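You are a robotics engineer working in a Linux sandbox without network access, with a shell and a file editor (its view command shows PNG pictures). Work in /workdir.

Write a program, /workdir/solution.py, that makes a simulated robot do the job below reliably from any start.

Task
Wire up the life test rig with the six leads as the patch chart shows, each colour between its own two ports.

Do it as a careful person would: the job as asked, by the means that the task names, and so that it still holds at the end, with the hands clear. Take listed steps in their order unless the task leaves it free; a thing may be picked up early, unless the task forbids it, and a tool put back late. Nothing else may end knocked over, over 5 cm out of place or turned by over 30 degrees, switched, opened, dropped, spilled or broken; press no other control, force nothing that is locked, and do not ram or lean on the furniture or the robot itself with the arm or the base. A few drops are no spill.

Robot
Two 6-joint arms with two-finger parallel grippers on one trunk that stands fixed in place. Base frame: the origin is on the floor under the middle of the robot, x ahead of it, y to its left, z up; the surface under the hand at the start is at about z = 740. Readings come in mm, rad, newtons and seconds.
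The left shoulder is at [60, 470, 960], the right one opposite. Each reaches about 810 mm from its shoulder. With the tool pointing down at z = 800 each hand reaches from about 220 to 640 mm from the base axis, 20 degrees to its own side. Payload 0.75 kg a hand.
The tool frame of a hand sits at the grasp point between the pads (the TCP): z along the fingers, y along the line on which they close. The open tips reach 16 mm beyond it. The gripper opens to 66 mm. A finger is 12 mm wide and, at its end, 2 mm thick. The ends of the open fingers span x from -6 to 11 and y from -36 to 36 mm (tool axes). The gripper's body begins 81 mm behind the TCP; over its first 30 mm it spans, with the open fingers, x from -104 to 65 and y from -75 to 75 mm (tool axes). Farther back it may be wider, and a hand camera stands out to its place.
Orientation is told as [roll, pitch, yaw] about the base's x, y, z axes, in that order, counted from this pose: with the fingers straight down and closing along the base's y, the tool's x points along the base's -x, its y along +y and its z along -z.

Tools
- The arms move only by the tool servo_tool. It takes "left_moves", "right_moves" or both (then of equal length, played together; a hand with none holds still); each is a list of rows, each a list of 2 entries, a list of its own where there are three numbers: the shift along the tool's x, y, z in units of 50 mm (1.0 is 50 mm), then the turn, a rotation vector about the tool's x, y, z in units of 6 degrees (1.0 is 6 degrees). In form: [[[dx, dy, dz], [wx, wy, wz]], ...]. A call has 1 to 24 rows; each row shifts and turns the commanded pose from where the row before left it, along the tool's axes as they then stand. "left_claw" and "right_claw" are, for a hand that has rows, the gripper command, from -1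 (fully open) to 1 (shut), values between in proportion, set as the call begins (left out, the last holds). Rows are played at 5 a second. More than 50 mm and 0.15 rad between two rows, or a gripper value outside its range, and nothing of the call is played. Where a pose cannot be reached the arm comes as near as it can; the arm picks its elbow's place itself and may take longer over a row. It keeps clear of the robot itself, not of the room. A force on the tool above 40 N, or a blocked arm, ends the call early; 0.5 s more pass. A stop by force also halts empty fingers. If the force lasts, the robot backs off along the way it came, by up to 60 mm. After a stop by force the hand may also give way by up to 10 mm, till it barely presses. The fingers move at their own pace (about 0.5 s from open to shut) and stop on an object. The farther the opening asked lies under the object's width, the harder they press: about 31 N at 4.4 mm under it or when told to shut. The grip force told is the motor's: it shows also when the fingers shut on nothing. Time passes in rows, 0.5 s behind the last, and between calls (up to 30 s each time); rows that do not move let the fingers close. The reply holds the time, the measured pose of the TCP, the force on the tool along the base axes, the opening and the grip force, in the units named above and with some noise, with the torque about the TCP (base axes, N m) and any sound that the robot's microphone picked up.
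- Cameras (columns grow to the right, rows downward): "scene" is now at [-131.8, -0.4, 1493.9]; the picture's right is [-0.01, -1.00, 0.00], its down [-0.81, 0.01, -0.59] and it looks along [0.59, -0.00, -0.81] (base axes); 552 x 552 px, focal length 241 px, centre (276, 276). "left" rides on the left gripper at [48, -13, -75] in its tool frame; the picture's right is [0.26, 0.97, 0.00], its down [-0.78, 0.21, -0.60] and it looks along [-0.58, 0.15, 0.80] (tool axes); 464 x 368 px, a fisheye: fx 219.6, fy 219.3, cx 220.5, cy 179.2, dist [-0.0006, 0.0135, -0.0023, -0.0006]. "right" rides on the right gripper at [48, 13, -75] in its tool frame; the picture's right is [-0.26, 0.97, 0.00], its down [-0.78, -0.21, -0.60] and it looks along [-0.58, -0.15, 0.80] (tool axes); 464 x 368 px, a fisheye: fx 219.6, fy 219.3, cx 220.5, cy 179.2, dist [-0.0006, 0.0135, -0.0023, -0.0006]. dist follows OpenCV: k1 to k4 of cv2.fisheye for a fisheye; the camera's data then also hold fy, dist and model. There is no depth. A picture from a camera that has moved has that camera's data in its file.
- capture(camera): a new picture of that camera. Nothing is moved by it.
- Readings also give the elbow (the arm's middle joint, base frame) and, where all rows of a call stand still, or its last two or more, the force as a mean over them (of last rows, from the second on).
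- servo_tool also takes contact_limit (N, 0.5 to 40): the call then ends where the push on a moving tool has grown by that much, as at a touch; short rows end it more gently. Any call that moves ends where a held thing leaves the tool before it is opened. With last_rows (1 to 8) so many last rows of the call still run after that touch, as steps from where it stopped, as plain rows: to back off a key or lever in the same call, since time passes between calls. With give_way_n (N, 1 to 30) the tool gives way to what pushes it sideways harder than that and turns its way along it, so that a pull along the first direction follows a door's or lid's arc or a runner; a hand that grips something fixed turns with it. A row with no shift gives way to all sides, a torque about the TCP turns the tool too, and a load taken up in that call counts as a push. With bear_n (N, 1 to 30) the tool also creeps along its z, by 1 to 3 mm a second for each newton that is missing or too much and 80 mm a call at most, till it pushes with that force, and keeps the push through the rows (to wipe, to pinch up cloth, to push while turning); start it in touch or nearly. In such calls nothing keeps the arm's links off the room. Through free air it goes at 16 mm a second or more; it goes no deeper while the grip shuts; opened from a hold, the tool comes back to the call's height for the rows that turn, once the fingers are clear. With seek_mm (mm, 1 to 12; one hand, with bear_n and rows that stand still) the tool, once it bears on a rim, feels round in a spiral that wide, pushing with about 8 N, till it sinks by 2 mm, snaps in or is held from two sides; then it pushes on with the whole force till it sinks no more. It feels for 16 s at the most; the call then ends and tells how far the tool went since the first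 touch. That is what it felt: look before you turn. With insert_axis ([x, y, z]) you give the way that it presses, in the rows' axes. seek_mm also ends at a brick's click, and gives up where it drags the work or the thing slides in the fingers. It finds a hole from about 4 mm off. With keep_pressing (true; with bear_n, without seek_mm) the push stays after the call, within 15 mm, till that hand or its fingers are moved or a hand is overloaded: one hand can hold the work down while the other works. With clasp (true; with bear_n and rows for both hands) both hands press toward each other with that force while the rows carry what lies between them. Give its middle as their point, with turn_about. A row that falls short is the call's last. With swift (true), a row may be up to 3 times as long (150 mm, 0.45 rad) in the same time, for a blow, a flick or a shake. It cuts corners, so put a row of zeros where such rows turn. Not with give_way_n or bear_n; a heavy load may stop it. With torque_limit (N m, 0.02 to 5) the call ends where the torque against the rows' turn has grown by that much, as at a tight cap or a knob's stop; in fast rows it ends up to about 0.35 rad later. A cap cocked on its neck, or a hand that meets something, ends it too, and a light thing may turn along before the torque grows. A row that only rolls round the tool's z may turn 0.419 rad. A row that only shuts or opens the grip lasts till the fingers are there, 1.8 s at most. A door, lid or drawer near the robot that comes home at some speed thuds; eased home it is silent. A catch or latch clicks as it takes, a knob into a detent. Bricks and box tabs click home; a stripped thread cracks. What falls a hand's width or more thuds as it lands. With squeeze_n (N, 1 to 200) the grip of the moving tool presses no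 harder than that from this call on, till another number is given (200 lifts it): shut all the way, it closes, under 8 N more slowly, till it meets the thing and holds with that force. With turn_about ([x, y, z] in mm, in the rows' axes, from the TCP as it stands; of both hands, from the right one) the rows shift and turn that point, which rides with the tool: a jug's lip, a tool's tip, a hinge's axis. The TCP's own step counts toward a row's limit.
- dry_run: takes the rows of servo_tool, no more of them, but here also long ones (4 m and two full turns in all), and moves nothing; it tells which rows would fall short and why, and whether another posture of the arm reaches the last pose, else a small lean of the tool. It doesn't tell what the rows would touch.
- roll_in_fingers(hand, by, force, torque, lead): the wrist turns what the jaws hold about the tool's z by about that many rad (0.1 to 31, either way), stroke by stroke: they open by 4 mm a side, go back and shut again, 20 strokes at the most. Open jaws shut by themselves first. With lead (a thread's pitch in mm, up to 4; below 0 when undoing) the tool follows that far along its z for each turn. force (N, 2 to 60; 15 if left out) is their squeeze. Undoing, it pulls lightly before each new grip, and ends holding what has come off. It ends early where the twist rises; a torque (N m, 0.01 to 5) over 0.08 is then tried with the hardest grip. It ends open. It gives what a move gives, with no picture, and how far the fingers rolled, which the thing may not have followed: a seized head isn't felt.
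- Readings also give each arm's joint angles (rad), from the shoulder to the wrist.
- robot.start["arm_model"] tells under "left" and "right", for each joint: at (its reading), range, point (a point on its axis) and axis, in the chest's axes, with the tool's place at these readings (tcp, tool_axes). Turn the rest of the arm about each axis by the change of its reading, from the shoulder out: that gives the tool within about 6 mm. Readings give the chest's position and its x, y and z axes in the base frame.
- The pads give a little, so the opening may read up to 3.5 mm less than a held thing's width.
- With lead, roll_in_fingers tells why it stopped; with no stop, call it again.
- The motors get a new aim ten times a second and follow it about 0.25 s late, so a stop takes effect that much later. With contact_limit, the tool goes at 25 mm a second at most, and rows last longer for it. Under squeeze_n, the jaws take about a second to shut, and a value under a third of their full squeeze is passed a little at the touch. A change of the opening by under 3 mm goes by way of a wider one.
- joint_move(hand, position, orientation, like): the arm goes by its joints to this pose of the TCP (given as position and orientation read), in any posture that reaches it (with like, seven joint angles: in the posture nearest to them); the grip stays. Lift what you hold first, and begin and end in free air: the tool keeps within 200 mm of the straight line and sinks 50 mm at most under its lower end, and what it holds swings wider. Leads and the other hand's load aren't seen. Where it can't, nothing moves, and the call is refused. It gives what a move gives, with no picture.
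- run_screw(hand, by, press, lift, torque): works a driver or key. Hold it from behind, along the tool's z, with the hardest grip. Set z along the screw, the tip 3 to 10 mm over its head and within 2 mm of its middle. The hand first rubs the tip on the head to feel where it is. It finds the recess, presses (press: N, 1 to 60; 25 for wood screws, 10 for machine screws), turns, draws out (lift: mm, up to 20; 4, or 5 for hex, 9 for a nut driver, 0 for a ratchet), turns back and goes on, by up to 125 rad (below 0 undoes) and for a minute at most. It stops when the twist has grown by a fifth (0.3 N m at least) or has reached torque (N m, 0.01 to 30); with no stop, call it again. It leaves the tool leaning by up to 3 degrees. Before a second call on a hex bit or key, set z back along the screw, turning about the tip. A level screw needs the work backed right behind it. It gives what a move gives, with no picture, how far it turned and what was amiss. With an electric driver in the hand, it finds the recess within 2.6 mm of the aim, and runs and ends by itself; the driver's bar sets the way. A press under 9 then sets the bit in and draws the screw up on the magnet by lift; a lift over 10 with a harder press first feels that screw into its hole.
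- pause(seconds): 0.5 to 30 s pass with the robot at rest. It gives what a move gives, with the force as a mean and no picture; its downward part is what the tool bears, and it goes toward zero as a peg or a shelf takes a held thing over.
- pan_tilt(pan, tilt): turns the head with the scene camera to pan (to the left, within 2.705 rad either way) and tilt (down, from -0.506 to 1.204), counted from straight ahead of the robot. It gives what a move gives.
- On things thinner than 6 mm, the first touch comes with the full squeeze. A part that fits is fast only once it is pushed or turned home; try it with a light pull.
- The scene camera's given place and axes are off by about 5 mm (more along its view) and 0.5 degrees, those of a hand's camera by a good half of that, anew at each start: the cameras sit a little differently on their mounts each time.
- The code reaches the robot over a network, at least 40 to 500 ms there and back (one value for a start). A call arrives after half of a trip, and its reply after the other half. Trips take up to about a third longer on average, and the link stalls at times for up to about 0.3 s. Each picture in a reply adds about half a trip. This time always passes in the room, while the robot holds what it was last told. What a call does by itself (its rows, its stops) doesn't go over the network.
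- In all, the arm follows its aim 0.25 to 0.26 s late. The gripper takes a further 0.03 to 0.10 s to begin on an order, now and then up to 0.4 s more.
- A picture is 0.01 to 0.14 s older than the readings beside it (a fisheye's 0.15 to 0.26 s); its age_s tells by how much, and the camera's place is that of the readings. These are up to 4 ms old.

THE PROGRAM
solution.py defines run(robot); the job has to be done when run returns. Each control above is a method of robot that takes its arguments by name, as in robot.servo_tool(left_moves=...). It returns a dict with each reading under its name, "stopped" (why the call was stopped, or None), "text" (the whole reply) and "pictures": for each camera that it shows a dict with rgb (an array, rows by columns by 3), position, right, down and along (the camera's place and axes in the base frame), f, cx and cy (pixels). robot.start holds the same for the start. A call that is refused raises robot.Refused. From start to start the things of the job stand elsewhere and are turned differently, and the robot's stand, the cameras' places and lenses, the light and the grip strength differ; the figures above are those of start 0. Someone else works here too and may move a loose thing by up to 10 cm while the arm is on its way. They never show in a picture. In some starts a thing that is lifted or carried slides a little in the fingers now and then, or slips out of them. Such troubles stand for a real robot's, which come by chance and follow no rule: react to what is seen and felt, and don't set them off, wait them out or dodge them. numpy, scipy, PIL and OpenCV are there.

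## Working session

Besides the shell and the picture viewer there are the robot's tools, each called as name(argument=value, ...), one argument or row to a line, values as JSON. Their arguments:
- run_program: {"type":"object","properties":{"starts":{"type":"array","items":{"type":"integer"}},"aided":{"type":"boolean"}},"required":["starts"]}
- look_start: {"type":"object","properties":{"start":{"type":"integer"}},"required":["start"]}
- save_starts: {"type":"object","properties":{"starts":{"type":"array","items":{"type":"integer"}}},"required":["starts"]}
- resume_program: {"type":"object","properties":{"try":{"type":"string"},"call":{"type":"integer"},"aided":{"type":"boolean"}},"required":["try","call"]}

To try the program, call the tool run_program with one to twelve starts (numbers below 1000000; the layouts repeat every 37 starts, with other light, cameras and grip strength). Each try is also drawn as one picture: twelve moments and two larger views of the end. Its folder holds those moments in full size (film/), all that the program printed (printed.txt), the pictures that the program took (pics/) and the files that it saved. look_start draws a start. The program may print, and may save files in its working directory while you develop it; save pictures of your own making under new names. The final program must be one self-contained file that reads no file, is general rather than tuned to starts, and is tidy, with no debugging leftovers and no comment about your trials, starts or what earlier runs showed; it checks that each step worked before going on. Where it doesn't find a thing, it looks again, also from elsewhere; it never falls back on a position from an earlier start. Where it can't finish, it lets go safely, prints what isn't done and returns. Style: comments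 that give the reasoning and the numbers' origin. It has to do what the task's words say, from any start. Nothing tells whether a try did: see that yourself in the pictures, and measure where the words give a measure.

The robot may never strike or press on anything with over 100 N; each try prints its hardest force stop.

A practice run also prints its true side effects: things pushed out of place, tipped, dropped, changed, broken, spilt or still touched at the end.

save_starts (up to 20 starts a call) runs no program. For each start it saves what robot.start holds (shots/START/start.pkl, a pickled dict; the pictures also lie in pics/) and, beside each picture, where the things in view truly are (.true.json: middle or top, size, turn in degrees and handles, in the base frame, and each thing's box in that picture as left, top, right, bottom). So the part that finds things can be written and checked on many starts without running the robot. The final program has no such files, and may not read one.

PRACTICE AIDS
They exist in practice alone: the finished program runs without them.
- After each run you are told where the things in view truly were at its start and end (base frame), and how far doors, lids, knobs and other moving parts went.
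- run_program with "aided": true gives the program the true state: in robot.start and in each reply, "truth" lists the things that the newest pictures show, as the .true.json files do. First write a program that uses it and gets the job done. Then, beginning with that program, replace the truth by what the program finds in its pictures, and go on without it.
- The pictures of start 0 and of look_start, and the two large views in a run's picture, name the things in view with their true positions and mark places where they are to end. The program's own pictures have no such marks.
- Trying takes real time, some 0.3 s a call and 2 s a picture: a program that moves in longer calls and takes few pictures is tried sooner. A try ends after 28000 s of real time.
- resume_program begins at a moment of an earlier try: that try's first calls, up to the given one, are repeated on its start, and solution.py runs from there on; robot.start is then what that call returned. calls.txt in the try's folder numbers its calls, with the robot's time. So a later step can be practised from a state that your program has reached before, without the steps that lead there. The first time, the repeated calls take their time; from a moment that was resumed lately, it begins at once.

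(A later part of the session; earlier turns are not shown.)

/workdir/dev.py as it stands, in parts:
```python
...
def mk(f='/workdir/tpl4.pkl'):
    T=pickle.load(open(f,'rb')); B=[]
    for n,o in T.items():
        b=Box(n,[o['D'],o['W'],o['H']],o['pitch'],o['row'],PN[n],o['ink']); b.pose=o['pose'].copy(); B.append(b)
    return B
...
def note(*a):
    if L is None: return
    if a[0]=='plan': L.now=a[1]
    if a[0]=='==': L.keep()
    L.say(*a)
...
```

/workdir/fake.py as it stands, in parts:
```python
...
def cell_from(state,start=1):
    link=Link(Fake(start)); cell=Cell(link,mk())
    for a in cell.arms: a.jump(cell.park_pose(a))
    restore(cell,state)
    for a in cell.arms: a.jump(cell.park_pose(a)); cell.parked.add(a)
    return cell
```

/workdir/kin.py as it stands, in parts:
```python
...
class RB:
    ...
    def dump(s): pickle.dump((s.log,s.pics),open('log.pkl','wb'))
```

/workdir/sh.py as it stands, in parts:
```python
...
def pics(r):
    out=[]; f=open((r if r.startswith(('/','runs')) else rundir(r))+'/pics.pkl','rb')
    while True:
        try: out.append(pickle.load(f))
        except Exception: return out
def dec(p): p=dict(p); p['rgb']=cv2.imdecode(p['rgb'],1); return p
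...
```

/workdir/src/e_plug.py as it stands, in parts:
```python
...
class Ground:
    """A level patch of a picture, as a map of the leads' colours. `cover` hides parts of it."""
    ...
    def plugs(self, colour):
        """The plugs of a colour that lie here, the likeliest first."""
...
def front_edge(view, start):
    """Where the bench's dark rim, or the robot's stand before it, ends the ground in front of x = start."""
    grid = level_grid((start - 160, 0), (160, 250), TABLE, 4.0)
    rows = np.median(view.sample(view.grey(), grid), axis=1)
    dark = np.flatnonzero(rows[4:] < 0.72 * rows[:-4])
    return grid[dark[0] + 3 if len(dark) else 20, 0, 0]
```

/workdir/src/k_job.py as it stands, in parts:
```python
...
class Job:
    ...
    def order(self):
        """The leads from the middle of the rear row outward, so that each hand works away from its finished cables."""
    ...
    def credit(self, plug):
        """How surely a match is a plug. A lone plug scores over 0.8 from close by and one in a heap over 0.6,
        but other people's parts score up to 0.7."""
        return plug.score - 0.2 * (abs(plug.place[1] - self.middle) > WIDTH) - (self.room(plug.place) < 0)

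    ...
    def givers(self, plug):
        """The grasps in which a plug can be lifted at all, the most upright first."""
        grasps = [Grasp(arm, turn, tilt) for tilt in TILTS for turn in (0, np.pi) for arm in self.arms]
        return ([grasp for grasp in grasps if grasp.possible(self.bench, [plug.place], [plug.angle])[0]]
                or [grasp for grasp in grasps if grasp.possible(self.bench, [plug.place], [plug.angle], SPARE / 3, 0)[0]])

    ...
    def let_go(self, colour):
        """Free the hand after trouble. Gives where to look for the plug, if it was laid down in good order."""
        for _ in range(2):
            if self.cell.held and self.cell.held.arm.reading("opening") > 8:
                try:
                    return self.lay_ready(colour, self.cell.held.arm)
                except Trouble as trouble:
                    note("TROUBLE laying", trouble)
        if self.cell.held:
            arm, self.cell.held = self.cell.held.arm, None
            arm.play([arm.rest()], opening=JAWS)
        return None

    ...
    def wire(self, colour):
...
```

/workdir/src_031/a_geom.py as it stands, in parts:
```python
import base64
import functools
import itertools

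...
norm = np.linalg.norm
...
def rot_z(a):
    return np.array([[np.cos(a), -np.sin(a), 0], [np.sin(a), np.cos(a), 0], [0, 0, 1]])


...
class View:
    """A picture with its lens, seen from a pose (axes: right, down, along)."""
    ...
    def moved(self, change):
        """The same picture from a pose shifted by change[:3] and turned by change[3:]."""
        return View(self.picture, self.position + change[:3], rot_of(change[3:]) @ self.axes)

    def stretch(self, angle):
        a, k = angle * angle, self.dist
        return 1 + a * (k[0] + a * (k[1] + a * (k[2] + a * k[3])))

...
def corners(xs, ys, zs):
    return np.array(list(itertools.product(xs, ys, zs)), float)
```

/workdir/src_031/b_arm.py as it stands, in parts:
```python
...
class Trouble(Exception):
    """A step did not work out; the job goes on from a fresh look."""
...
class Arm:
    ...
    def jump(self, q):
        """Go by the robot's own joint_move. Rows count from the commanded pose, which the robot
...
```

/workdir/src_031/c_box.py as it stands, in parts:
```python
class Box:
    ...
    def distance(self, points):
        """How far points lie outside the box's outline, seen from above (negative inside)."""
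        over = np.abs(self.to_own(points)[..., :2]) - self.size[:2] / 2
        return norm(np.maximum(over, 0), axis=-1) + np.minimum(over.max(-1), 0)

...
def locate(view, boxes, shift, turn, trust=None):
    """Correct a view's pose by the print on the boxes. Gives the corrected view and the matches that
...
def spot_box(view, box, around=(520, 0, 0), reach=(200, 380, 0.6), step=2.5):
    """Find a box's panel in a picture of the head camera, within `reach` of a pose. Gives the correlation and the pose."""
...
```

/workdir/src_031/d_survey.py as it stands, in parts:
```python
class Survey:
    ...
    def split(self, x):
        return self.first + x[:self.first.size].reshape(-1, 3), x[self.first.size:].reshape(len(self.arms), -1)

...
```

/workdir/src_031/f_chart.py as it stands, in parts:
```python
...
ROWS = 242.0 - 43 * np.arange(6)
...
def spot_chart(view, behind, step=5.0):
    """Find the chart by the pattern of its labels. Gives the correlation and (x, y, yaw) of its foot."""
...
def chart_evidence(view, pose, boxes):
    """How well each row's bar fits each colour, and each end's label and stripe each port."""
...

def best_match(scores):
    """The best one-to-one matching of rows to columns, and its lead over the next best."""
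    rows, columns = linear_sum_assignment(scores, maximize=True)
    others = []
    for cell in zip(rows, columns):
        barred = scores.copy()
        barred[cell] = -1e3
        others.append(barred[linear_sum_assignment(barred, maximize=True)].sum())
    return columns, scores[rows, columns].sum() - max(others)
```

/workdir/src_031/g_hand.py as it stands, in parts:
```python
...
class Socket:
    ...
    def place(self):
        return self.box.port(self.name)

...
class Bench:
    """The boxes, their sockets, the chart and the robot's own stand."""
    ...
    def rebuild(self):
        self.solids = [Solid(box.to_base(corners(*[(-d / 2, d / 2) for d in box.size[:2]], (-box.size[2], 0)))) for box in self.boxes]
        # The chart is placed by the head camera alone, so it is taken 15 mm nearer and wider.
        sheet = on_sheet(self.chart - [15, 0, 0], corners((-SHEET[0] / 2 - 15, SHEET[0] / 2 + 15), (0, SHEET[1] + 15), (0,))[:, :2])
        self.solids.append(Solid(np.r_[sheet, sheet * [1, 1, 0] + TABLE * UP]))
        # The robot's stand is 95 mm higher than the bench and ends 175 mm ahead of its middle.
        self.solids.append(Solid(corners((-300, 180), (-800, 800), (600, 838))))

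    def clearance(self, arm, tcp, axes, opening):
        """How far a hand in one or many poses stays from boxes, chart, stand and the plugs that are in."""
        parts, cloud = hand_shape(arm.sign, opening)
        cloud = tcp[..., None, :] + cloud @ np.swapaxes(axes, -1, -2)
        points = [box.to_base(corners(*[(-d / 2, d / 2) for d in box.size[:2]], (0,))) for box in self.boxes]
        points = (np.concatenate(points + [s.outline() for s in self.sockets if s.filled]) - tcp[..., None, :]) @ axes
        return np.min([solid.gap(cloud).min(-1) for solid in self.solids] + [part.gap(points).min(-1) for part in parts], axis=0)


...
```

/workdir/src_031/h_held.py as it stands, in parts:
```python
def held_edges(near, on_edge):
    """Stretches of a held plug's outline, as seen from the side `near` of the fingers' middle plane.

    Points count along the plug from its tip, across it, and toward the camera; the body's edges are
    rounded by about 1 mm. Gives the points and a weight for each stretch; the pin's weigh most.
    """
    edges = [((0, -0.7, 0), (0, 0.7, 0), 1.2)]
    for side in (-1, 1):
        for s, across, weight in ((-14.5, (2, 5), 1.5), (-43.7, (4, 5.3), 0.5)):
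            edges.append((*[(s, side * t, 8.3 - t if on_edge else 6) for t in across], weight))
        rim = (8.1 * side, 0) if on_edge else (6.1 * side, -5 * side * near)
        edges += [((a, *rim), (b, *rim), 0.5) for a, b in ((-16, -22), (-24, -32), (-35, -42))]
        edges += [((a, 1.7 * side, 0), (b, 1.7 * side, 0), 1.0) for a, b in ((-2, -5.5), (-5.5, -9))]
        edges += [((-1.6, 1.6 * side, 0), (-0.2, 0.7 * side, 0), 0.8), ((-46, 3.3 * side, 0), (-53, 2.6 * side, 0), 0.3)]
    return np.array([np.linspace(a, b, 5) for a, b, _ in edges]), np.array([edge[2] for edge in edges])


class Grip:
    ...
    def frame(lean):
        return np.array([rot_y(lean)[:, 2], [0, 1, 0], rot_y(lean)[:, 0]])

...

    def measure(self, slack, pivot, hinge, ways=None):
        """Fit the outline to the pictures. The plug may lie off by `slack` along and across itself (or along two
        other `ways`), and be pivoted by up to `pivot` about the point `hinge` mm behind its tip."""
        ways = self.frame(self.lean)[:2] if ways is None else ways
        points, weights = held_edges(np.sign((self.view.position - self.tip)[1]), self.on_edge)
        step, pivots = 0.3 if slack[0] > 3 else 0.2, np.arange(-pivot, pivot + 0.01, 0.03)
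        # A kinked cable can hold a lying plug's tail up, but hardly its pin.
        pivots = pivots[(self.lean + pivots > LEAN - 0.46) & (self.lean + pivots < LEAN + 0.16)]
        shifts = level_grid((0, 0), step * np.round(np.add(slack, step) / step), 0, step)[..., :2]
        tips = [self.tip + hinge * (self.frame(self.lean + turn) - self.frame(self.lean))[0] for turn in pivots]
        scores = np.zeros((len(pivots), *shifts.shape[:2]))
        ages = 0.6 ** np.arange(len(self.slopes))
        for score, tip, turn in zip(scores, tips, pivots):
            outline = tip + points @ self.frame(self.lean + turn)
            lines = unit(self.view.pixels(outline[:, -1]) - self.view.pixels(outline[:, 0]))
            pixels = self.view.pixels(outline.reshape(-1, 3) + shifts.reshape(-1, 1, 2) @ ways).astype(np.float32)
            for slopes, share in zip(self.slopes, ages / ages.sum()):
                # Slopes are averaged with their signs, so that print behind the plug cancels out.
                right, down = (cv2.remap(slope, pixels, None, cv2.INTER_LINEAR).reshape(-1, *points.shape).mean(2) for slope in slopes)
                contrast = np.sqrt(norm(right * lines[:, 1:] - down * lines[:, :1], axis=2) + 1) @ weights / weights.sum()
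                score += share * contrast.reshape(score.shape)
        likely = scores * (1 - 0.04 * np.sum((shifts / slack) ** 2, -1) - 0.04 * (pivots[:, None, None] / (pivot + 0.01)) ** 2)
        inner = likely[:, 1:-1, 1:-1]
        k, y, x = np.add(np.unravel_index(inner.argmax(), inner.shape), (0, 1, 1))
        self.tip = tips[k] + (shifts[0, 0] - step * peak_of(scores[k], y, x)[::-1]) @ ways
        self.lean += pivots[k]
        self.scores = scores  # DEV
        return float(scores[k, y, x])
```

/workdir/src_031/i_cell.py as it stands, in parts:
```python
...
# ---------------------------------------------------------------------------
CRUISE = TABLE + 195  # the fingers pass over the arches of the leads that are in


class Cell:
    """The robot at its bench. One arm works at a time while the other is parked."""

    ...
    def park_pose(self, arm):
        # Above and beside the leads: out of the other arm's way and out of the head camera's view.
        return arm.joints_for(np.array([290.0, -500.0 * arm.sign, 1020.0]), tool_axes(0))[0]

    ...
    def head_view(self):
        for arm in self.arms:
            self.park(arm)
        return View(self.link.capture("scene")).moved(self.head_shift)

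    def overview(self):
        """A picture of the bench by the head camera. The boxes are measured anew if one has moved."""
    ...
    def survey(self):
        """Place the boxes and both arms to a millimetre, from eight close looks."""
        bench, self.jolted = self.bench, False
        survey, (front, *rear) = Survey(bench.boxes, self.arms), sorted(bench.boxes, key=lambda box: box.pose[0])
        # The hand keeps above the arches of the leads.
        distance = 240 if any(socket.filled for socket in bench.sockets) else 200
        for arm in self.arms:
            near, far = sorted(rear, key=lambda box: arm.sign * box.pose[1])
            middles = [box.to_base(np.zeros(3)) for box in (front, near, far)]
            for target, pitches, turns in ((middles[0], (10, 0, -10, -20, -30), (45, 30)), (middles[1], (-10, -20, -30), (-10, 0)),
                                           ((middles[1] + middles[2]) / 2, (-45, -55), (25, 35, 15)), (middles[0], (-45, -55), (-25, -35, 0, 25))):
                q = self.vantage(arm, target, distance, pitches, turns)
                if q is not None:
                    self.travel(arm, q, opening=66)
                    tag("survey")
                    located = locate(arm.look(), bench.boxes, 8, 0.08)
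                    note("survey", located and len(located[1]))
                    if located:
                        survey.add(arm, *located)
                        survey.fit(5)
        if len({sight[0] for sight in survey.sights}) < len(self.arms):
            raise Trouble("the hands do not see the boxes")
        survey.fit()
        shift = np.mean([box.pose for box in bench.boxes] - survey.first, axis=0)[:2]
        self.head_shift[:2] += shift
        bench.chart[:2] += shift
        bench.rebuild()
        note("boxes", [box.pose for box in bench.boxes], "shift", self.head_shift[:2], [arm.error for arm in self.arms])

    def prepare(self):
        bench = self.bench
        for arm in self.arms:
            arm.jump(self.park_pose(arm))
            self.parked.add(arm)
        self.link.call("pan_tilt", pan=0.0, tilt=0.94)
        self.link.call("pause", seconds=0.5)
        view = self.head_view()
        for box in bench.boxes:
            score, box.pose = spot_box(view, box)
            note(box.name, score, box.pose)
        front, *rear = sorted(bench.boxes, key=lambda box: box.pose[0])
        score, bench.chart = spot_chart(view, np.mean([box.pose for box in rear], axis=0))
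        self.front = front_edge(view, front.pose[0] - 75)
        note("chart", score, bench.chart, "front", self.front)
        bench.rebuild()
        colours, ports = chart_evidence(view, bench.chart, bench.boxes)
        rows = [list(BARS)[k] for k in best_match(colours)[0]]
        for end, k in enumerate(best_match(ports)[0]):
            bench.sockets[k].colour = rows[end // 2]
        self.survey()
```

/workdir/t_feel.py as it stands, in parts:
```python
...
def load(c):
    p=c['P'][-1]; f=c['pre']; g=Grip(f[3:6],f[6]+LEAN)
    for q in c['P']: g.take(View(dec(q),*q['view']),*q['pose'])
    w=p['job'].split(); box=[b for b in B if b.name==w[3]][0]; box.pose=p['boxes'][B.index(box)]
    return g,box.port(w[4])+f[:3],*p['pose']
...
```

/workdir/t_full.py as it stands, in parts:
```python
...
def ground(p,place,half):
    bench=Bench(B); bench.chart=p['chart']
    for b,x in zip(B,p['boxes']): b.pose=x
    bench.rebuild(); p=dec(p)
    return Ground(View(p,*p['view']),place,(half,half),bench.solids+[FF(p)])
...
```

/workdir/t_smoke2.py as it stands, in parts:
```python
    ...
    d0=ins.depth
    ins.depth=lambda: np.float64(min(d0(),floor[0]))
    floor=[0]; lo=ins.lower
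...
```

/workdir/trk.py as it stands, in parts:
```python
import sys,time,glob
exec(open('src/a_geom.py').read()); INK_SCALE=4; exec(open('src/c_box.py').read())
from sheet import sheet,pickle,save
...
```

```bash
cat /tmp/bash_jobs.1000/a673026701e5/stdout /tmp/bash_jobs.1000/a673026701e5/stderr
```

```text
[]
[]
base tilt err [  1.5   3.4   7.   12.1 105.2] 20 px from median [0.1 1.4 4.2 8.7] 18
tip tilt err [  1.9   3.4   7.8  13.3 105.2] 25 px from median [ 0.1  1.2  5.7 11.4] 18
both tilt err [  1.6   2.9   5.6  12.1 105.2] 15 px from median [0.  0.5 1.6 8.5] 6
drop tilt err [ 1.6  4.   7.3 14.6 88.2] 23 px from median [ 0.2  2.5  5.  12.2] 33
beyond tilt err [  1.6   3.3   5.8  11.6 105.2] 15 px from median [0.1 0.8 1.9 6.5] 10
all tilt err [ 1.8  4.   7.5 14.4 86.5] 24 px from median [ 0.3  3.9  6.8 13. ] 37
['base', 'tip', 'both', 'drop', 'beyond', 'all']
28_37 [27, 28, 29] white true 3.0 est [7. 7. 7. 9. 7. 9.] d [ 0.1 -0.   0.  -1.4  0.2 -1.5]
28_37 [34, 35, 36] white true 2.0 est [1. 3. 3. 8. 1. 8.] d [ 1.3  0.  -0.  -1.9  1.3 -2. ]
28_37 [71, 72] blue true 1.0 est [3. 3. 3. 6. 3. 6.] d [-0.   0.   0.1 -3.4  0.1 -3.5]
28_37 [85, 86] blue true 2.0 est [1. 1. 1. 2. 1. 2.] d [ 0.   0.  -0.  -0.4  0.  -7.8]
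28_37 [113, 114] blue true 20.0 est [5. 5. 5. 2. 5. 2.] d [ 0.2  0.1 -0.1  0.  -0.2 -0. ]
28_38 [27, 28, 29] black true 0.0 est [7. 7. 7. 7. 7. 7.] d [ 0.1 -0.1  0.  -0.   0.1 -0.1]
28_38 [58, 59, 60] white true 0.0 est [11. 13.  6.  4.  6. 13.] d [ 1.8  2.5 -1.8 -3.6 -1.8  2.5]
28_38 [68, 69, 70] yellow true 2.0 est [2. 2. 2. 3. 2. 3.] d [ 0.1 -0.   0.  -2.2  0.  -2.2]
28_38 [73, 74, 75] yellow true 4.0 est [1. 6. 6. 1. 1. 1.] d [ 1.9  0.  -0.  -0.7  1.9 -0.7]
28_38 [81, 82, 83] blue true 2.0 est [ 9. 10. 10. 10. 10. 12.] d [-0.7  0.2  0.1 -0.2 -0.1  0.3]
28_38 [88, 89, 90] blue true 1.0 est [1. 8. 1. 1. 1. 1.] d [ 0.   4.1  0.  -0.2 -0.  -0.2]
28_38 [131, 132, 133] green true 1.0 est [0. 7. 2. 0. 0. 8.] d [ 0.   3.9  0.5 -0.1 -0.  -4.1]
28_39 [18, 19, 20] black true 1.0 est [7. 4. 4. 4. 4. 4.] d [ 1.4 -0.   0.  -0.2  0.  -0. ]
28_39 [38, 39, 40] white true nan est [2. 9. 2. 9. 2. 9.] d [-2.4  2.3 -2.3  2.5 -2.4  2.5]
28_39 [75, 76, 77] blue true 10.0 est [14. 12. 12. 14. 14. 24.] d [ 0.4 -0.4 -0.4  0.4  0.4 -4.9]
28_39 [93, 94, 95] red true 2.0 est [14. 14. 14. 10. 14. 14.] d [-0.   0.1  0.2 -1.6 -0.1  0. ]
28_39 [122, 123, 124] green true 3.0 est [10. 10. 10. 10. 10.  2.] d [ 0.   0.  -0.   0.2 -0.  -3.8]
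28_39 [132, 133] green true 3.0 est [8. 8. 3. 3. 3. 3.] d [ 3.   3.  -0.  -0.3  0.  -0.8]
28_40 [31, 32, 33] white true 6.0 est [1. 4. 4. 6. 4. 2.] d [-0.8  0.8  0.8 -2.1  0.8 -3.8]
28_40 [61, 62, 63] yellow true 4.0 est [1. 2. 4. 8. 6. 8.] d [-0.3  0.3  0.7 -4.3  0.8 -4.4]
28_40 [69, 70, 71] yellow true 25.0 est [20. 20. 20. 20. 18. 18.] d [-0.   0.1  0.   0.1 -0.6 -0.4]
28_40 [82, 83, 84] yellow true 30.0 est [ 1.  1. 27.  9.  4. 21.] d [-0.1 -0.3  0.1  2.3  0.8 -8.3]
28_40 [89, 90, 91] yellow true 7.0 est [15. 15. 15. 15. 15. 13.] d [ 0.   0.1  0.  -0.6 -0.  -0.9]
28_40 [98, 99] blue true 11.0 est [16. 16. 16. 17. 16.  2.] d [ 0.1 -0.1 -0.   1.3  0.  -7.3]
28_40 [126, 127, 128] blue true 107.0 est [ 2.  2.  2. 19.  2. 21.] d [-0.1 -0.3 -0.1 11.2  0.1 12. ]
28_41 [18, 19, 20] black true 6.0 est [9. 9. 9. 3. 9. 9.] d [ 0.  -0.  -0.   2.  -0.   0.1]
28_41 [46, 47, 48] white true nan est [8. 1. 1. 3. 8. 3.] d [ 2.3  0.  -0.  -6.   2.3 -6. ]
28_41 [53, 54, 55] white true nan est [4. 2. 2. 2. 4. 2.] d [ 0.6  0.  -0.  -3.9  0.7 -4. ]
28_41 [61, 62, 63] white true nan est [2. 2. 2. 2. 2. 1.] d [-0.  -0.   0.   0.1  0.  -3.7]
28_41 [77, 78, 79] yellow true 12.0 est [5. 5. 5. 5. 5. 3.] d [-0.  -0.   0.  -0.2  0.   0.1]
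28_41 [97, 98, 99] blue true 1.0 est [ 2. 23. 23.  5.  2. 14.] d [ 0.   8.2  8.1 -2.8 -0.  -1.3]
28_42 [45, 46, 47] white true nan est [4. 4. 4. 6. 4. 5.] d [-0.   0.  -0.   0.3  0.  -3.6]
28_42 [55, 56, 57] yellow true 1.0 est [0. 2. 2. 2. 2. 8.] d [ 0.4 -0.1 -0.   0.   0.  -2.7]
28_42 [86, 87, 88] yellow true 1.0 est [ 0.  1. 14. 14. 14. 16.] d [-6.4 -6.8  0.   0.  -0.   1. ]
28_42 [93, 94, 95] yellow true 2.0 est [1. 1. 1. 1. 1. 5.] d [ 0.  -0.4 -0.   0.2  0.  -3.5]
28_42 [106, 107, 108] blue true 0.0 est [14.  5.  5. 11.  5.  3.] d [ 3.9 -0.  -0.   2.3  0.  -3. ]
28_42 [116, 117, 118] blue true 2.0 est [ 4. 11.  4.  9.  4. 11.] d [-1.2  1.8 -1.2  1.2 -1.2  1.7]
28_43 [15, 16, 17] black true 2.0 est [3. 3. 3. 2. 3. 2.] d [-0.  -0.1 -0.   2.7  0.   2.8]
28_43 [30, 31, 32] white true nan est [ 1.  1.  1. 21.  1.  1.] d [ 0.  -0.   0.  -1.9  0.  -0.1]
28_43 [41, 42, 43] white true nan est [4. 5. 5. 5. 5. 4.] d [ 5.3 -0.  -0.  -0.1  5.9  0. ]
28_43 [61, 62, 63] yellow true 1.0 est [9. 9. 9. 7. 9. 3.] d [ 0.   0.   0.  -1.5 -0.  -5.9]
28_43 [88, 89, 90] blue true 8.0 est [8. 8. 8. 5. 8. 5.] d [ 0.1 -0.   0.  -2.1  0.1 -2.2]
28_43 [97, 98, 99] red true 0.0 est [7. 7. 7. 5. 7. 5.] d [-0.   0.   0.2 -0.8  0.2 -0.6]
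28_44 [49, 50, 51] black true 1.0 est [ 5.  3.  3.  7.  5. 14.] d [-0.  -0.6 -0.6  0.9  0.   4.1]
28_44 [59, 60, 61] white true 1.0 est [4. 4. 2. 8. 4. 8.] d [ 0.3  0.3 -0.3 -4.7  0.3 -4.7]
28_45 [29, 30, 31] white true nan est [1. 6. 1. 1. 1. 1.] d [ 0.   3.  -0.  -0.2  0.  -0.3]
28_45 [34, 35, 36] white true nan est [13. 13. 13.  8.  6. 14.] d [-0.1  0.2  0.1 -3.6 -3.7  0.4]
28_45 [53, 54, 55] yellow true 2.0 est [0. 2. 0. 7. 0. 0.] d [-0.1  0.6  0.1 -3.   0.  -0. ]
28_45 [75, 76, 77] red true 1.0 est [ 5. 13.  5.  3.  5.  3.] d [ 0.   5.1 -0.  -0.9  0.  -1. ]
28_45 [92, 93, 94] green true 4.0 est [10. 17.  9.  9.  9.  9.] d [ 7.4 10.7 -0.  -0.1  0.  -0.1]
28_45 [104, 105, 106] green true 1.0 est [15.  7.  7. 15.  7.  5.] d [ 4.3  0.  -0.   4.2 -0.  -1. ]
28_45 [111, 112, 113] green true 0.0 est [2. 2. 0. 5. 0. 2.] d [-0.1  0.1  0.6 -1.3  0.6 -0.1]
28_46 [59, 60, 61] yellow true 1.0 est [2. 2. 2. 1. 2. 4.] d [-0.   0.1  0.  -2.  -0.   0.2]
28_46 [69, 70, 71] blue true 15.0 est [16. 14. 14. 16. 14.  9.] d [ 0.6  0.  -0.   0.6 -0.  -2. ]
28_47 [16, 17, 18] black true 0.0 est [3. 2. 2. 0. 3. 0.] d [-1.2  0.6  0.6 -0.  -1.2  0. ]
28_47 [27, 28, 29] white true nan est [3. 7. 7. 1. 3. 1.] d [ 0.1  4.2  4.2 -0.6 -0.1 -1.3]
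28_47 [59, 60, 61] yellow true 2.0 est [ 5. 16.  4.  9.  4.  9.] d [ 0.6  4.9  0.  -6.2 -0.  -6.2]
28_47 [74, 75, 76] blue true 12.0 est [17. 17. 17. 19. 17. 17.] d [ 0.1 -0.1 -0.1  0.6  0.1 -0.1]
28_47 [84, 85, 86] blue true 2.0 est [14. 14. 14. 26. 14. 26.] d [ 0.  -0.   0.  -0.3  0.1 -0.2]
28_47 [91, 92, 93] blue true 1.0 est [4. 2. 2. 2. 2. 5.] d [ 2.3 -0.2 -0.   0.   1.6 -1. ]
28_47 [104, 105, 106] red true 2.0 est [ 0. 14.  0.  0.  0.  0.] d [ 0.   5.9 -0.  -0.  -0.   0. ]
28_48 [16, 17, 18] black true 19.0 est [8. 8. 6. 1. 8. 5.] d [ 0.5 -6.6 -6.4  2.2 -0.5  0.7]
28_48 [23, 24, 25] black true 7.0 est [3. 8. 8. 8. 8. 8.] d [ 2.6 -0.2 -0.1  0.1  0.1 -0.1]
28_48 [34, 35, 36] black true 3.0 est [1. 1. 1. 4. 1. 4.] d [-0.1  0.  -0.   1.3 -0.1  1.5]
28_48 [47, 48, 49] black true 9.0 est [16. 18.  1.  1.  6.  1.] d [ 8.2  9.  -0.3 -0.  -1.1  0. ]
28_48 [56, 57, 58] white true nan est [ 9. 13. 13.  2.  9.  2.] d [-0.   1.7  1.6 -5.8  0.  -5.9]
28_48 [63, 64, 65] white true nan est [1. 1. 1. 6. 1. 4.] d [ 0.6 -0.   0.  -4.   0.1 -3.6]
28_48 [101, 102, 103] blue true 10.0 est [15. 15. 15.  5. 15.  5.] d [ 0.   0.1  0.1 -8.6 -0.  -8.6]
28_48 [135, 136, 137] blue true 0.0 est [6. 7. 6. 7. 4. 7.] d [-0.5  0.5 -0.3  0.3 -1.1  0.6]
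31_45 [95, 98, 99] blue true 5.0 est [0. 2. 2. 5. 0. 5.] d [-0.   0.6  0.6 -2.4  0.  -2.4]
31_45 [154, 155, 156] green true 12.0 est [ 4.  2. 10. 10.  8. 10.] d [ 5.7  4.9 -0.3 -0.3  0.3 -0.4]
31_45 [162, 163, 164] green true 1.0 est [9. 0. 0. 0. 2. 0.] d [ 3.9 -0.1 -0.   0.   0.6 -0. ]

real	12m25.923s
user	22m25.724s
sys	1m12.609s
```

```bash
cd /workdir && python - <<'E'
def sub(f,a,b,n=1):
    s=open(f).read(); assert s.count(a)==n,(f,a,s.count(a)); open(f,'w').write(s.replace(a,b))
f='src/h_held.py'
sub(f,'''rounded by about 1 mm. Gives the points and a weight for each stretch; the pin's weigh most.
''','''rounded by about 1 mm. Gives the points and a weight for each stretch. The tip's weigh most, and
    an edge that goes on beyond the tip counts against the fit.
''')
sub(f,"edges = [((0, -0.7, 0), (0, 0.7, 0), 1.2)]","edges = [((0, -0.7, 0), (0, 0.7, 0), 1.9)]")
sub(f,"[((a, 1.7 * side, 0), (b, 1.7 * side, 0), 1.0) for a, b in ((-2, -5.5), (-5.5, -9))]","[((a, 1.7 * side, 0), (b, 1.7 * side, 0), weight) for a, b, weight in ((-2, -5.5, 1), (-5.5, -9, 1), (1.5, 4, -0.6))]")
sub(f,"(-0.2, 0.7 * side, 0), 0.8)","(-0.2, 0.7 * side, 0), 1.3)")
sub(f,'''    def measure(self, slack, pivot, hinge, ways=None):
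        """Fit the outline to the pictures. The plug may lie off by `slack` along and across itself (or along two
        other `ways`), and be pivoted by up to `pivot` about the point `hinge` mm behind its tip."""
        ways = self.frame(self.lean)[:2] if ways is None else ways
''','''    def measure(self, slack, pivot, hinge):
        """Fit the outline to the pictures. The plug may lie off by `slack` along and across itself, and be
        pivoted by up to `pivot` about the point `hinge` mm behind its tip."""
        ways = self.frame(self.lean)[:2]
''')
sub(f,"        self.scores = scores  # DEV\n","")
sub('t_smoke2.py',"    ins.depth=lambda","    ins.depth=lambda")
E
cat t_ring.py | head -30; grep -h -E "^(sample|battery|counter|chart) " runs/02[678]*/log.txt runs/031*/log.txt | awk '{a[$1]=a[$1]" "$2} END{for(k in a) print k,a[k]}'
cat > t_lead.py <<'E'
from pk import *
for d in sorted(glob.glob('runs/028_*')+glob.glob('runs/031_*')):
    f=open(d+'/pics.pkl','rb'); p=pickle.load(f); p1=pickle.load(f)
    c,po=chart_evidence(View(dec(p)),p1['chart'],B)
    print(d,'%.2f %.2f'%(best_match(c)[1],best_match(po)[1]),best_match(po)[0])
E
python t_lead.py
```

```text
from pk import *
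for r in('28_37','28_40','28_48'):
    P=pics(r)
    for l in open(rundir(r)+'/log.txt'):
        m=re.match(r'    #(\d+) pic (\d+)',l)
        if m: k=int(m[2])
        if l.startswith('  unseen'):
            p,v,box,port,loc=setup(P[k]); out=[]
            for _,mark,pixel,c in match_marks(v,[box],14):
                ray=v.rays(pixel); pl=box.to_base(mark); out.append((norm(mark-box.ports[port]).round(1),round(c,2),(v.position+ray*(ray@(pl-v.position))-pl).round(1)))
            print(r,k,out)
battery  0.82 0.88 0.88 0.83 0.91 0.92 0.85 0.86 0.91 0.92 0.80 0.90 0.86 0.92 0.83 0.84 0.87 0.91 0.90 0.86
chart  0.51 0.56 0.51 0.46 0.53 0.54 0.56 0.57 0.53 0.57 0.52 0.49 0.55 0.52 0.51 0.49 0.55 0.52 0.49 0.55
counter  0.78 0.81 0.86 0.84 0.84 0.81 0.82 0.79 0.91 0.85 0.80 0.87 0.85 0.84 0.84 0.83 0.83 0.88 0.87 0.84
sample  0.75 0.79 0.84 0.77 0.78 0.78 0.87 0.75 0.87 0.80 0.80 0.86 0.80 0.79 0.83 0.84 0.87 0.88 0.87 0.81
runs/028_start37 1.12 0.01 [ 6  1  0  5  7  8  2 10  3 11  4  9]
runs/028_start38 1.05 0.05 [ 6  1  5  0  7  8  2 10  3 11  4  9]
runs/028_start39 1.30 0.09 [ 6  1  5  0  7  8  2 10  3 11  4  9]
runs/028_start40 1.01 0.06 [ 6  1  0  5  7  8  2 10  3 11  4  9]
runs/028_start41 1.20 0.05 [ 6  1  5  0  7  8  2 10  3 11  4  9]
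runs/028_start42 1.05 0.02 [ 6  1  5  0  7  8  2 10  3 11  4  9]
runs/028_start43 1.22 0.01 [ 6  1  5  0  7  8  2 10  3 11  4  9]
runs/028_start44 1.23 0.03 [ 6  1  0  5  7  8  2 10  3 11  4  9]
runs/028_start45 1.22 0.05 [ 6  1  5  0  7  8  2 10  3 11  4  9]
runs/028_start46 1.10 0.04 [ 6  1  0  5  7  8  2 10  3 11  4  9]
runs/028_start47 0.74 0.09 [ 6  1  5  0  7  8  2 10  3 11  4  9]
runs/028_start48 1.20 0.05 [ 6  1  5  0  7  8  2 10  3 11  4  9]
runs/031_start39 1.30 0.09 [ 6  1  5  0  7  8  2 10  3 11  4  9]
runs/031_start41 1.21 0.06 [ 6  1  5  0  7  8  2 10  3 11  4  9]
runs/031_start44 1.24 0.00 [ 6  1  0  5  7  8  2 10  3 11  4  9]
runs/031_start45 1.22 0.05 [ 6  1  5  0  7  8  2 10  3 11  4  9]
```

```bash
cd /workdir && python - <<'E'
def sub(f,a,b,n=1):
    s=open(f).read(); assert s.count(a)==n,(f,a,s.count(a)); open(f,'w').write(s.replace(a,b))
f='src/f_chart.py'
s=open(f).read()
s=s[:s.index('def best_match')]+'''def best_match(scores):
    """The best one-to-one matching of the chart's entries (one or two a row) to what they may be.
    Gives the row of each thing, and the lead over the best matching that differs in that."""
    rows = np.arange(len(scores)) * len(ROWS) // len(scores)
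    entries, things = linear_sum_assignment(scores, maximize=True)
    others = []
    for row, thing in zip(rows, things):
        barred = scores.copy()
        barred[rows == row, thing] = -1e3
        others.append(barred[linear_sum_assignment(barred, maximize=True)].sum())
    return rows[things.argsort()], scores[entries, things].sum() - max(others)
'''
open(f,'w').write(s)
E
cat > t_lead.py <<'E'
from pk import *
for d in sorted(glob.glob('runs/02[678]_*')+glob.glob('runs/031_*')):
    try: f=open(d+'/pics.pkl','rb'); p=pickle.load(f); p1=pickle.load(f)
    except: continue
    c,po=chart_evidence(View(dec(p)),p1['chart'],B)
    print(d,'%.2f %.2f'%(best_match(c)[1],best_match(po)[1]),best_match(c)[0],best_match(po)[0])
E
python t_lead.py; cat t_chart2.py
```

```text
runs/026_start1 0.21 0.20 [0 1 4 3 2 5] [1 0 3 4 5 1 0 2 2 5 3 4]
runs/026_start10 1.09 0.20 [0 1 4 3 2 5] [1 0 3 4 5 1 0 2 2 5 3 4]
runs/026_start11 0.32 0.10 [0 1 4 3 2 5] [1 0 3 4 5 1 0 2 2 5 3 4]
runs/026_start3 0.74 0.18 [0 1 4 3 2 5] [1 0 3 4 5 1 0 2 2 5 3 4]
runs/026_start7 0.72 0.13 [0 1 4 3 2 5] [1 0 3 4 5 1 0 2 2 5 3 4]
runs/027_start1 0.73 0.18 [0 1 4 3 2 5] [1 0 3 4 5 1 0 2 2 5 3 4]
runs/027_start12 1.04 0.09 [0 1 4 3 2 5] [1 0 3 4 5 1 0 2 2 5 3 4]
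runs/027_start7 0.94 0.15 [0 1 4 3 2 5] [1 0 3 4 5 1 0 2 2 5 3 4]
runs/027_start9 1.13 0.13 [0 1 4 3 2 5] [1 0 3 4 5 1 0 2 2 5 3 4]
runs/028_start37 1.12 0.09 [0 1 4 3 2 5] [1 0 3 4 5 1 0 2 2 5 3 4]
runs/028_start38 1.05 0.13 [0 1 4 3 2 5] [1 0 3 4 5 1 0 2 2 5 3 4]
runs/028_start39 1.30 0.21 [0 1 4 3 2 5] [1 0 3 4 5 1 0 2 2 5 3 4]
runs/028_start40 1.01 0.17 [0 1 4 3 2 5] [1 0 3 4 5 1 0 2 2 5 3 4]
runs/028_start41 1.20 0.05 [0 1 4 3 2 5] [1 0 3 4 5 1 0 2 2 5 3 4]
runs/028_start42 1.05 0.18 [0 1 4 3 2 5] [1 0 3 4 5 1 0 2 2 5 3 4]
runs/028_start43 1.22 0.31 [0 1 4 3 2 5] [1 0 3 4 5 1 0 2 2 5 3 4]
runs/028_start44 1.23 0.10 [0 1 4 3 2 5] [1 0 3 4 5 1 0 2 2 5 3 4]
runs/028_start45 1.22 0.20 [0 1 4 3 2 5] [1 0 3 4 5 1 0 2 2 5 3 4]
runs/028_start46 1.10 0.15 [0 1 4 3 2 5] [1 0 3 4 5 1 0 2 2 5 3 4]
runs/028_start47 0.74 0.13 [0 1 4 3 2 5] [1 0 3 4 5 1 0 2 2 5 3 4]
runs/028_start48 1.20 0.21 [0 1 4 3 2 5] [1 0 3 4 5 1 0 2 2 5 3 4]
runs/031_start39 1.30 0.19 [0 1 4 3 2 5] [1 0 3 4 5 1 0 2 2 5 3 4]
runs/031_start41 1.21 0.09 [0 1 4 3 2 5] [1 0 3 4 5 1 0 2 2 5 3 4]
runs/031_start44 1.24 0.10 [0 1 4 3 2 5] [1 0 3 4 5 1 0 2 2 5 3 4]
runs/031_start45 1.22 0.20 [0 1 4 3 2 5] [1 0 3 4 5 1 0 2 2 5 3 4]
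from dev import *
PO=pickle.load(open('boxes.pkl','rb')); B=mk(); names=[b.name[0]+p for b in B for p in b.ports]
want='bPOS sFEED bEARTH sEARTH bNEG cCOM sA c2 sB c3 sC c1'.split()
for s in range(1,13):
    V=View(pickle.load(open(f'runs/017_start{s}/log.pkl','rb'))[1][0]); t=time.time()
    sc,pose=spot_chart(V,(np.array(PO[s][1][:2])+PO[s][2][:2])/2); t=time.time()-t
    c,p=chart_evidence(V,pose,B); a,ma=best_match(c); b,mb=best_match(p)
    print(s,'%.2f'%sc,pose,'%.1fs'%t,a,'%.2f'%ma,[(w,names[i]) for w,i in zip(want,b) if w!=names[i]],'%.2f'%mb,p[np.arange(12),b])
```

```bash
cd /workdir && cat > t_aud.py <<'E'
from pk import *
import collections
S=Bench(B).sockets; COL=dict(zip(range(12),'green red yellow blue white green red black black white yellow blue'.split()))
R=collections.defaultdict(list); n=0
for r in sys.argv[1:]:
    for k,p in enumerate(pics(r)):
        if p['cam']=='scene' or not any(p['filled']) or not (p['tag']=='survey' or p['extra'] and p['tag']!='grip' and k%4==0): continue
        p=dec(p); v=View(p,*p['view'])
        for b,x in zip(B,p['boxes']): b.pose=x
        loc=locate(v,B,4,.03)
        if not loc: continue
        for i,s in enumerate(S):
            c=[m[3] for m in loc[1] if m[0] is s.box and norm(m[1]-s.box.ports[s.name])<3]
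            if c: R[p['tag']=='survey',p['filled'][i]].append((round(c[0],2),COL[i],r,k) if p['filled'][i] else round(c[0],2))
for k,v in R.items(): print(k,len(v),sorted(v)[::-1][:25] if k[1] else np.percentile(v,[5,25,50,75]))
E
time python t_aud.py 28_40 28_48 31_41 31_45
```

```text
(False, False) 83 [0.81 0.96 0.98 0.98]
(False, True) 57 [(0.88, 'yellow', '31_41', 120), (0.87, 'yellow', '31_45', 80), (0.87, 'yellow', '28_40', 128), (0.87, 'white', '28_40', 64), (0.86, 'yellow', '31_41', 148), (0.86, 'white', '31_41', 120), (0.86, 'white', '31_41', 76), (0.86, 'white', '28_40', 128), (0.86, 'black', '28_48', 52), (0.85, 'yellow', '31_45', 104), (0.84, 'green', '31_41', 168), (0.83, 'white', '31_45', 100), (0.83, 'white', '31_41', 100), (0.83, 'red', '31_45', 156), (0.83, 'red', '31_41', 172), (0.83, 'red', '31_41', 140), (0.83, 'black', '31_41', 40), (0.82, 'yellow', '31_45', 164), (0.82, 'yellow', '31_45', 156), (0.82, 'red', '31_45', 164), (0.82, 'red', '31_41', 168), (0.82, 'black', '31_45', 36), (0.81, 'white', '31_45', 80), (0.81, 'white', '31_45', 60), (0.81, 'blue', '31_45', 120)]
(True, False) 167 [0.81 0.98 0.99 0.99]
(True, True) 80 [(0.9, 'yellow', '28_40', 104), (0.89, 'yellow', '28_40', 118), (0.89, 'white', '28_48', 127), (0.89, 'white', '28_40', 121), (0.88, 'white', '28_48', 110), (0.88, 'white', '28_48', 81), (0.88, 'white', '28_40', 107), (0.86, 'yellow', '28_40', 108), (0.86, 'black', '28_48', 82), (0.86, 'black', '28_40', 103), (0.85, 'yellow', '28_40', 122), (0.85, 'white', '28_40', 102), (0.85, 'black', '28_48', 128), (0.85, 'black', '28_48', 127), (0.85, 'black', '28_48', 126), (0.85, 'black', '28_48', 109), (0.84, 'black', '28_48', 111), (0.84, 'black', '28_48', 80), (0.84, 'black', '28_48', 78), (0.83, 'black', '28_48', 128), (0.83, 'black',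 '28_48', 107), (0.83, 'black', '28_40', 105), (0.82, 'yellow', '28_40', 122), (0.82, 'black', '28_48', 124), (0.82, 'black', '28_48', 84)]
real	0m42.287s
user	0m41.207s
sys	0m0.208s
```

```bash
cd /workdir && python - <<'E'
def sub(f,a,b,n=1):
    s=open(f).read(); assert s.count(a)==n,(f,a,s.count(a)); open(f,'w').write(s.replace(a,b))
f='src/i_cell.py'
s=open(f).read()
s=s[:s.index('    def prepare(self):')]+'''    def turn_head(self, pan, tilt):
        self.link.call("pan_tilt", pan=pan, tilt=tilt)
        self.link.call("pause", seconds=0.5)
        return self.head_view()

    def prepare(self):
        """Find the boxes and read the chart. Its letters are 4 pixels high, so the evidence of several
        poses of the head is added up till the reading is clear."""
        bench, missing, evidence = self.bench, list(self.bench.boxes), (0, 0)
        for arm in self.arms:
            arm.jump(self.park_pose(arm))
            self.parked.add(arm)
        for pose in HEAD_POSES:
            view = self.turn_head(*pose)
            # A bare panel correlates by 0.75 or more, the chart by 0.45.
            for box in list(missing):
                score, box.pose = spot_box(view, box)
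                note(box.name, score, box.pose)
                if score > 0.6:
                    missing.remove(box)
            front, *rear = sorted(bench.boxes, key=lambda box: box.pose[0])
            score, chart = spot_chart(view, np.mean([box.pose for box in rear], axis=0))
            if score > 0.35 and not missing:
                bench.chart = chart if bench.chart is None else bench.chart
                evidence = [a + b for a, b in zip(evidence, chart_evidence(view, chart, bench.boxes))]
                (bar_rows, bar_lead), (port_rows, port_lead) = map(best_match, evidence)
                note("chart", score, chart, bar_lead, port_lead, port_rows)
                if min(bar_lead, port_lead) > 0.25:
                    break
        if bench.chart is None:
            raise Trouble("the boxes and the chart are not to be seen")
        colours = dict(zip(bar_rows, BARS))
        for socket, row in zip(bench.sockets, port_rows):
            socket.colour = colours[row]
        self.front = front_edge(self.turn_head(*HEAD_POSES[0]), front.pose[0] - 75)
        note("front", self.front)
        bench.rebuild()
        self.survey()
'''
open(f,'w').write(s)
sub(f,'''the leads that are in


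class Cell''','''the leads that are in
HEAD_POSES = [(0.0, 0.94), (0.1, 1.04), (-0.1, 0.84), (-0.2, 1.0), (0.2, 0.88)]  # pan and tilt; the first shows the whole bench


class Cell''')
sub(f,'''                        survey.fit(5)
''','''                        survey.fit(5)
                        bench.audit(located[1])
''')
f='src/g_hand.py'
sub(f,'''    def clearance(self, arm, tcp, axes, opening):
''','''    def audit(self, found):
        """Note the ports that these matches show empty. Beside a plug a port's ring correlates by 0.9 at the most."""
        for socket, (box, mark, _, correlation) in itertools.product(self.sockets, found):
            if socket.filled and box is socket.box and norm(mark - box.ports[socket.name]) < 3 and correlation > 0.95:
                note("AUDIT", str(socket), correlation)
                socket.filled = False

    def clearance(self, arm, tcp, axes, opening):
''')
f='src/k_job.py'
sub(f,'''        for _ in range(2):
            for colour in self.order():
                self.wire(colour)
        self.cell.overview()
''','''        """Wire all leads. One that gives trouble waits till the others are out of its way."""
        for _ in range(3):
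            for colour in self.order():
                self.wire(colour)
            with contextlib.suppress(Trouble):
                self.cell.overview()
                if all(socket.filled for socket in self.bench.sockets):
                    return
''')
sub('src/a_geom.py',"import functools\n","import contextlib\nimport functools\n")
E
cat > t_prep.py <<'E'
from pk import *
import dev
class LL:
    def say(s,*a): print(*map(fmt,a))
dev.L=LL()
P=pics('31_44'); st=pickle.load(open('shots/7/start.pkl','rb'))
class Lk:
    readings=st
    def call(s,n,**k): return dict(st,stopped=None)
    def capture(s,c): return dec(P[0])
c=Cell(Lk(),mk()); c.survey=lambda:None; t=time.time(); c.prepare(); print([str(s) for s in c.bench.sockets],time.time()-t)
E
python dups.py; python t_prep.py; (python t_smoke2.py &  python t_smoke.py 44; wait)
```

```text
{}
sample 0.87 (342 -20.0 -0.03)
battery 0.90 (495 98 0.12)
counter 0.87 (468 -110 -0.03)
chart 0.49 (624 -78 0.14) 1.24 0.10 (1.00 0.00 3.0 4.0 5.0 1.00 0.00 2.00 2.00 5.0 3.0 4.0)
chart 0.49 (624 -78 0.14) 2.49 0.20 (1.00 0.00 3.0 4.0 5.0 1.00 0.00 2.00 2.00 5.0 3.0 4.0)
chart 0.49 (624 -78 0.14) 3.73 0.30 (1.00 0.00 3.0 4.0 5.0 1.00 0.00 2.00 2.00 5.0 3.0 4.0)
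front 187.50
['green lead in sample EARTH', 'red lead in sample FEED', 'yellow lead in sample A', 'blue lead in sample B', 'white lead in sample C', 'green lead in battery EARTH', 'red lead in battery POS', 'black lead in battery NEG', 'black lead in counter COM', 'white lead in counter 1', 'yellow lead in counter 2', 'blue lead in counter 3'] 10.291420698165894
44 black NONE cpu 5.3 sim 0
44 white land d280 | r c1 b1 | r t0 0.2 lay (331 -359) -2.9  | r sC b1 cpu 3.8 sim 39
44 yellow | l t0 0.2 lay (291 141) -1.6 147 | r t0 -0.4 lay (291 -359) 2.9 197 land d276 | r c2 b1 | r sA b1 cpu 9.7 sim 97
44 blue | l t0 0.2 lay (291 141) -1.6 146 | r t0 -0.4 lay (291 -359) 2.9 197 land d245 | r c3 b1 | r sB b1 cpu 10.5 sim 97
44 red land d274 | l bPOS b1 | l sFEED b1 cpu 2.8 sim 38
44 green | r t0 0.6 lay (311 181) 1.0 39 land d260 | l bEARTH b1 | l sEARTH b1 cpu 8.6 sim 81
Counter({'  miss': 565, '  push': 388, '  entry': 356, 'sight goal': 245, 'PECK': 97, 'FEEL': 92, '  swept': 63, '  eased': 50, '  pull': 33, '  straighten': 19, 'standing': 15, 'the plug does not go in': 12, 'ok': 11, 'FAST': 9, 'the plug sits askew in the fingers': 2})
```

```bash
cd /workdir && cat > t_head.py <<'E'
from pk import *
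import collections
out=[]
for n,d in enumerate(sorted(glob.glob('runs/028_*')+glob.glob('runs/031_*'))):
    if n%2!=int(sys.argv[1]): continue
    P=pics(d); col=None; cnt=0
    for l in open(d+'/log.txt'):
        m=re.match(r'    #(\d+) pic (\d+)',l)
        if m: k=int(m[2])
        if l.startswith('scene') and cnt<8:
            cnt+=1
            col=l.split()[1]; p=dec(P[k]); bench=Bench(B); bench.chart=p['chart']
            for b,x in zip(B,p['boxes']): b.pose=x
            bench.rebuild(); g=Ground(View(p,*p['view']),(450,30),(260,600),bench.solids)
            T=[t['centre'] for t in p['truth'] if t['name']==col+' plug' and t['centre'][2]<770]
            L=[]
            for q in g.plugs(col):
                body=q.place+corners(np.arange(-12,13,2),np.arange(-5,6),(0,))@rot_z(q.angle).T
                f=np.percentile(np.r_[g.at(g.evidence[col],body)[g.at(g.seen*1.0,body)>0.9],0],25)
                if min(b.distance(q.place) for b in B)>0: L.append((q.score,q.score/min(.65+1.2*f,1),f,min([norm(q.place[:2]-t[:2]) for t in T] or [-1]),*q.place[:2]))
            out.append((d,k,col,len(T),np.array(L).reshape(-1,6)))
pickle.dump(out,open(f'head{sys.argv[1]}.pkl','wb'))
E
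time (python t_head.py 0 & python t_head.py 1; wait); python - <<'E'
import pickle,numpy as np,collections
np.set_printoptions(precision=2,suppress=True,linewidth=200)
o=pickle.load(open('/workdir/head0.pkl','rb'))+pickle.load(open('/workdir/head1.pkl','rb'))
R=collections.defaultdict(list)
for d,k,col,n,L in o:
    if n==0: continue
    r=[]
    for j in (0,1):
        s=L[np.argsort(-L[:,j])]; t=np.flatnonzero(s[:,3]<45); r.append(t[0] if len(t) else 9)
    R[col].append(r)
    if r[0]>0 or r[1]>0: print(d,k,col,r,L[:3].ravel())
for c,v in R.items(): print(c,len(v),(np.array(v)>0).sum(0))
E
```

```text
runs/028_start37 82 blue [np.int64(1), np.int64(1)] [   0.89    0.89    0.54  205.66  614.29 -527.12    0.82    0.82    0.3    21.64  487.21 -389.4     0.68    0.68    0.29   91.06  492.26 -458.68]
runs/028_start37 110 blue [np.int64(1), np.int64(1)] [   0.91    0.91    0.72  150.61  605.16 -475.7     0.83    0.83    0.46   21.3   483.9  -410.21    0.74    0.75    0.28  152.48  498.77 -540.55]
runs/028_start47 110 red [np.int64(1), np.int64(1)] [  0.82   0.82   0.58 197.34 565.26 293.49   0.76   0.76   1.     8.53 393.3  371.59   0.59   0.59   0.47 150.74 526.11 320.41]
runs/028_start47 113 red [np.int64(1), np.int64(1)] [  0.83   0.83   0.59 197.58 565.6  293.66   0.76   0.76   1.     8.75 393.42 371.37   0.58   0.58   0.49 151.47 526.54 319.5 ]
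runs/028_start38 91 red [np.int64(1), np.int64(1)] [  0.75   0.75   0.34 191.91 283.42 203.79   0.72   0.72   0.92   3.95 257.8  415.05   0.7    0.7    0.81   0.79 237.79 389.93]
runs/028_start48 91 yellow [9, 9] []
black 18 [0 0]
white 5 [0 0]
yellow 28 [1 1]
blue 29 [2 2]
red 15 [3 3]
green 6 [0 0]
real	0m24.478s
user	0m44.474s
sys	0m1.052s
```

```bash
cd /workdir && cat > t_x.py <<'E'
from fake import *
from sh import pics,dec
s=44
cell=cell_from(sorted(glob.glob(f'runs/028_start{s}/state*.pkl'),key=lambda f:int(f.split('state')[-1][:-4]))[0],s-37); job=Job(cell)
P=[p for p in pics(f'28_{s}') if p['cam']=='scene']; v=View(dec(P[1])).moved(cell.head_shift)
job.ground=Ground(v,(450,30),(260,600),cell.bench.solids)
for p in job.ground.plugs('black')[:5]: print(p.place,p.angle,p.score,job.credit(p),len(job.givers(p)))
print([t for t in P[1]['truth'] if t['name']=='black plug'])
E
python t_x.py; grep -E "^(scene|inspect|plan|staging)" runs/031_start44/log.txt | head -5
```

```text
[ 309.87 -236.44  746.5 ] -2.685408383610217 0.8873816728591919 0.8873816728591919 1
[ 327.35 -270.22  746.5 ] -2.764185078766248 0.8681256175041199 0.8681256175041199 1
[422.06 223.54 746.5 ] 1.4949110391582288 0.6171457767486572 0.6171457767486572 8
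[362.25 207.22 746.5 ] -3.0799012395417584 0.5789580345153809 0.5789580345153809 9
[434.2   34.86 746.5 ] -1.4283505864145543 0.41098177433013916 0.41098177433013916 0
[{'name': 'black plug', 'centre': [307.0, -231.0, 746.0], 'size': [13.0, 13.0, 54.0], 'yaw': -64.0, 'tilt': 90, 'foot_top_z': [740.0, 753.0]}, {'name': 'black plug', 'centre': [324.0, -265.0, 746.0], 'size': [13.0, 13.0, 54.0], 'yaw': -64.0, 'tilt': 90, 'foot_top_z': [740.0, 753.0]}]
scene black [[(326 -270) -2.75 0.87] [(311 -234) 0.37 0.86] [(362 208) -3.04 0.72] [(420 227) 1.88 0.65] [(434 38.7) -1.42 0.51]]
inspect right (326 -270 746) [[(329 -265) -2.68 0.92] [(312 -230) -2.72 0.89]]
staging inf
staging 1816.22
plan black lead in battery NEG right (312 -230) -2.72 -0.65 [(291 181) -1.83 left]
```

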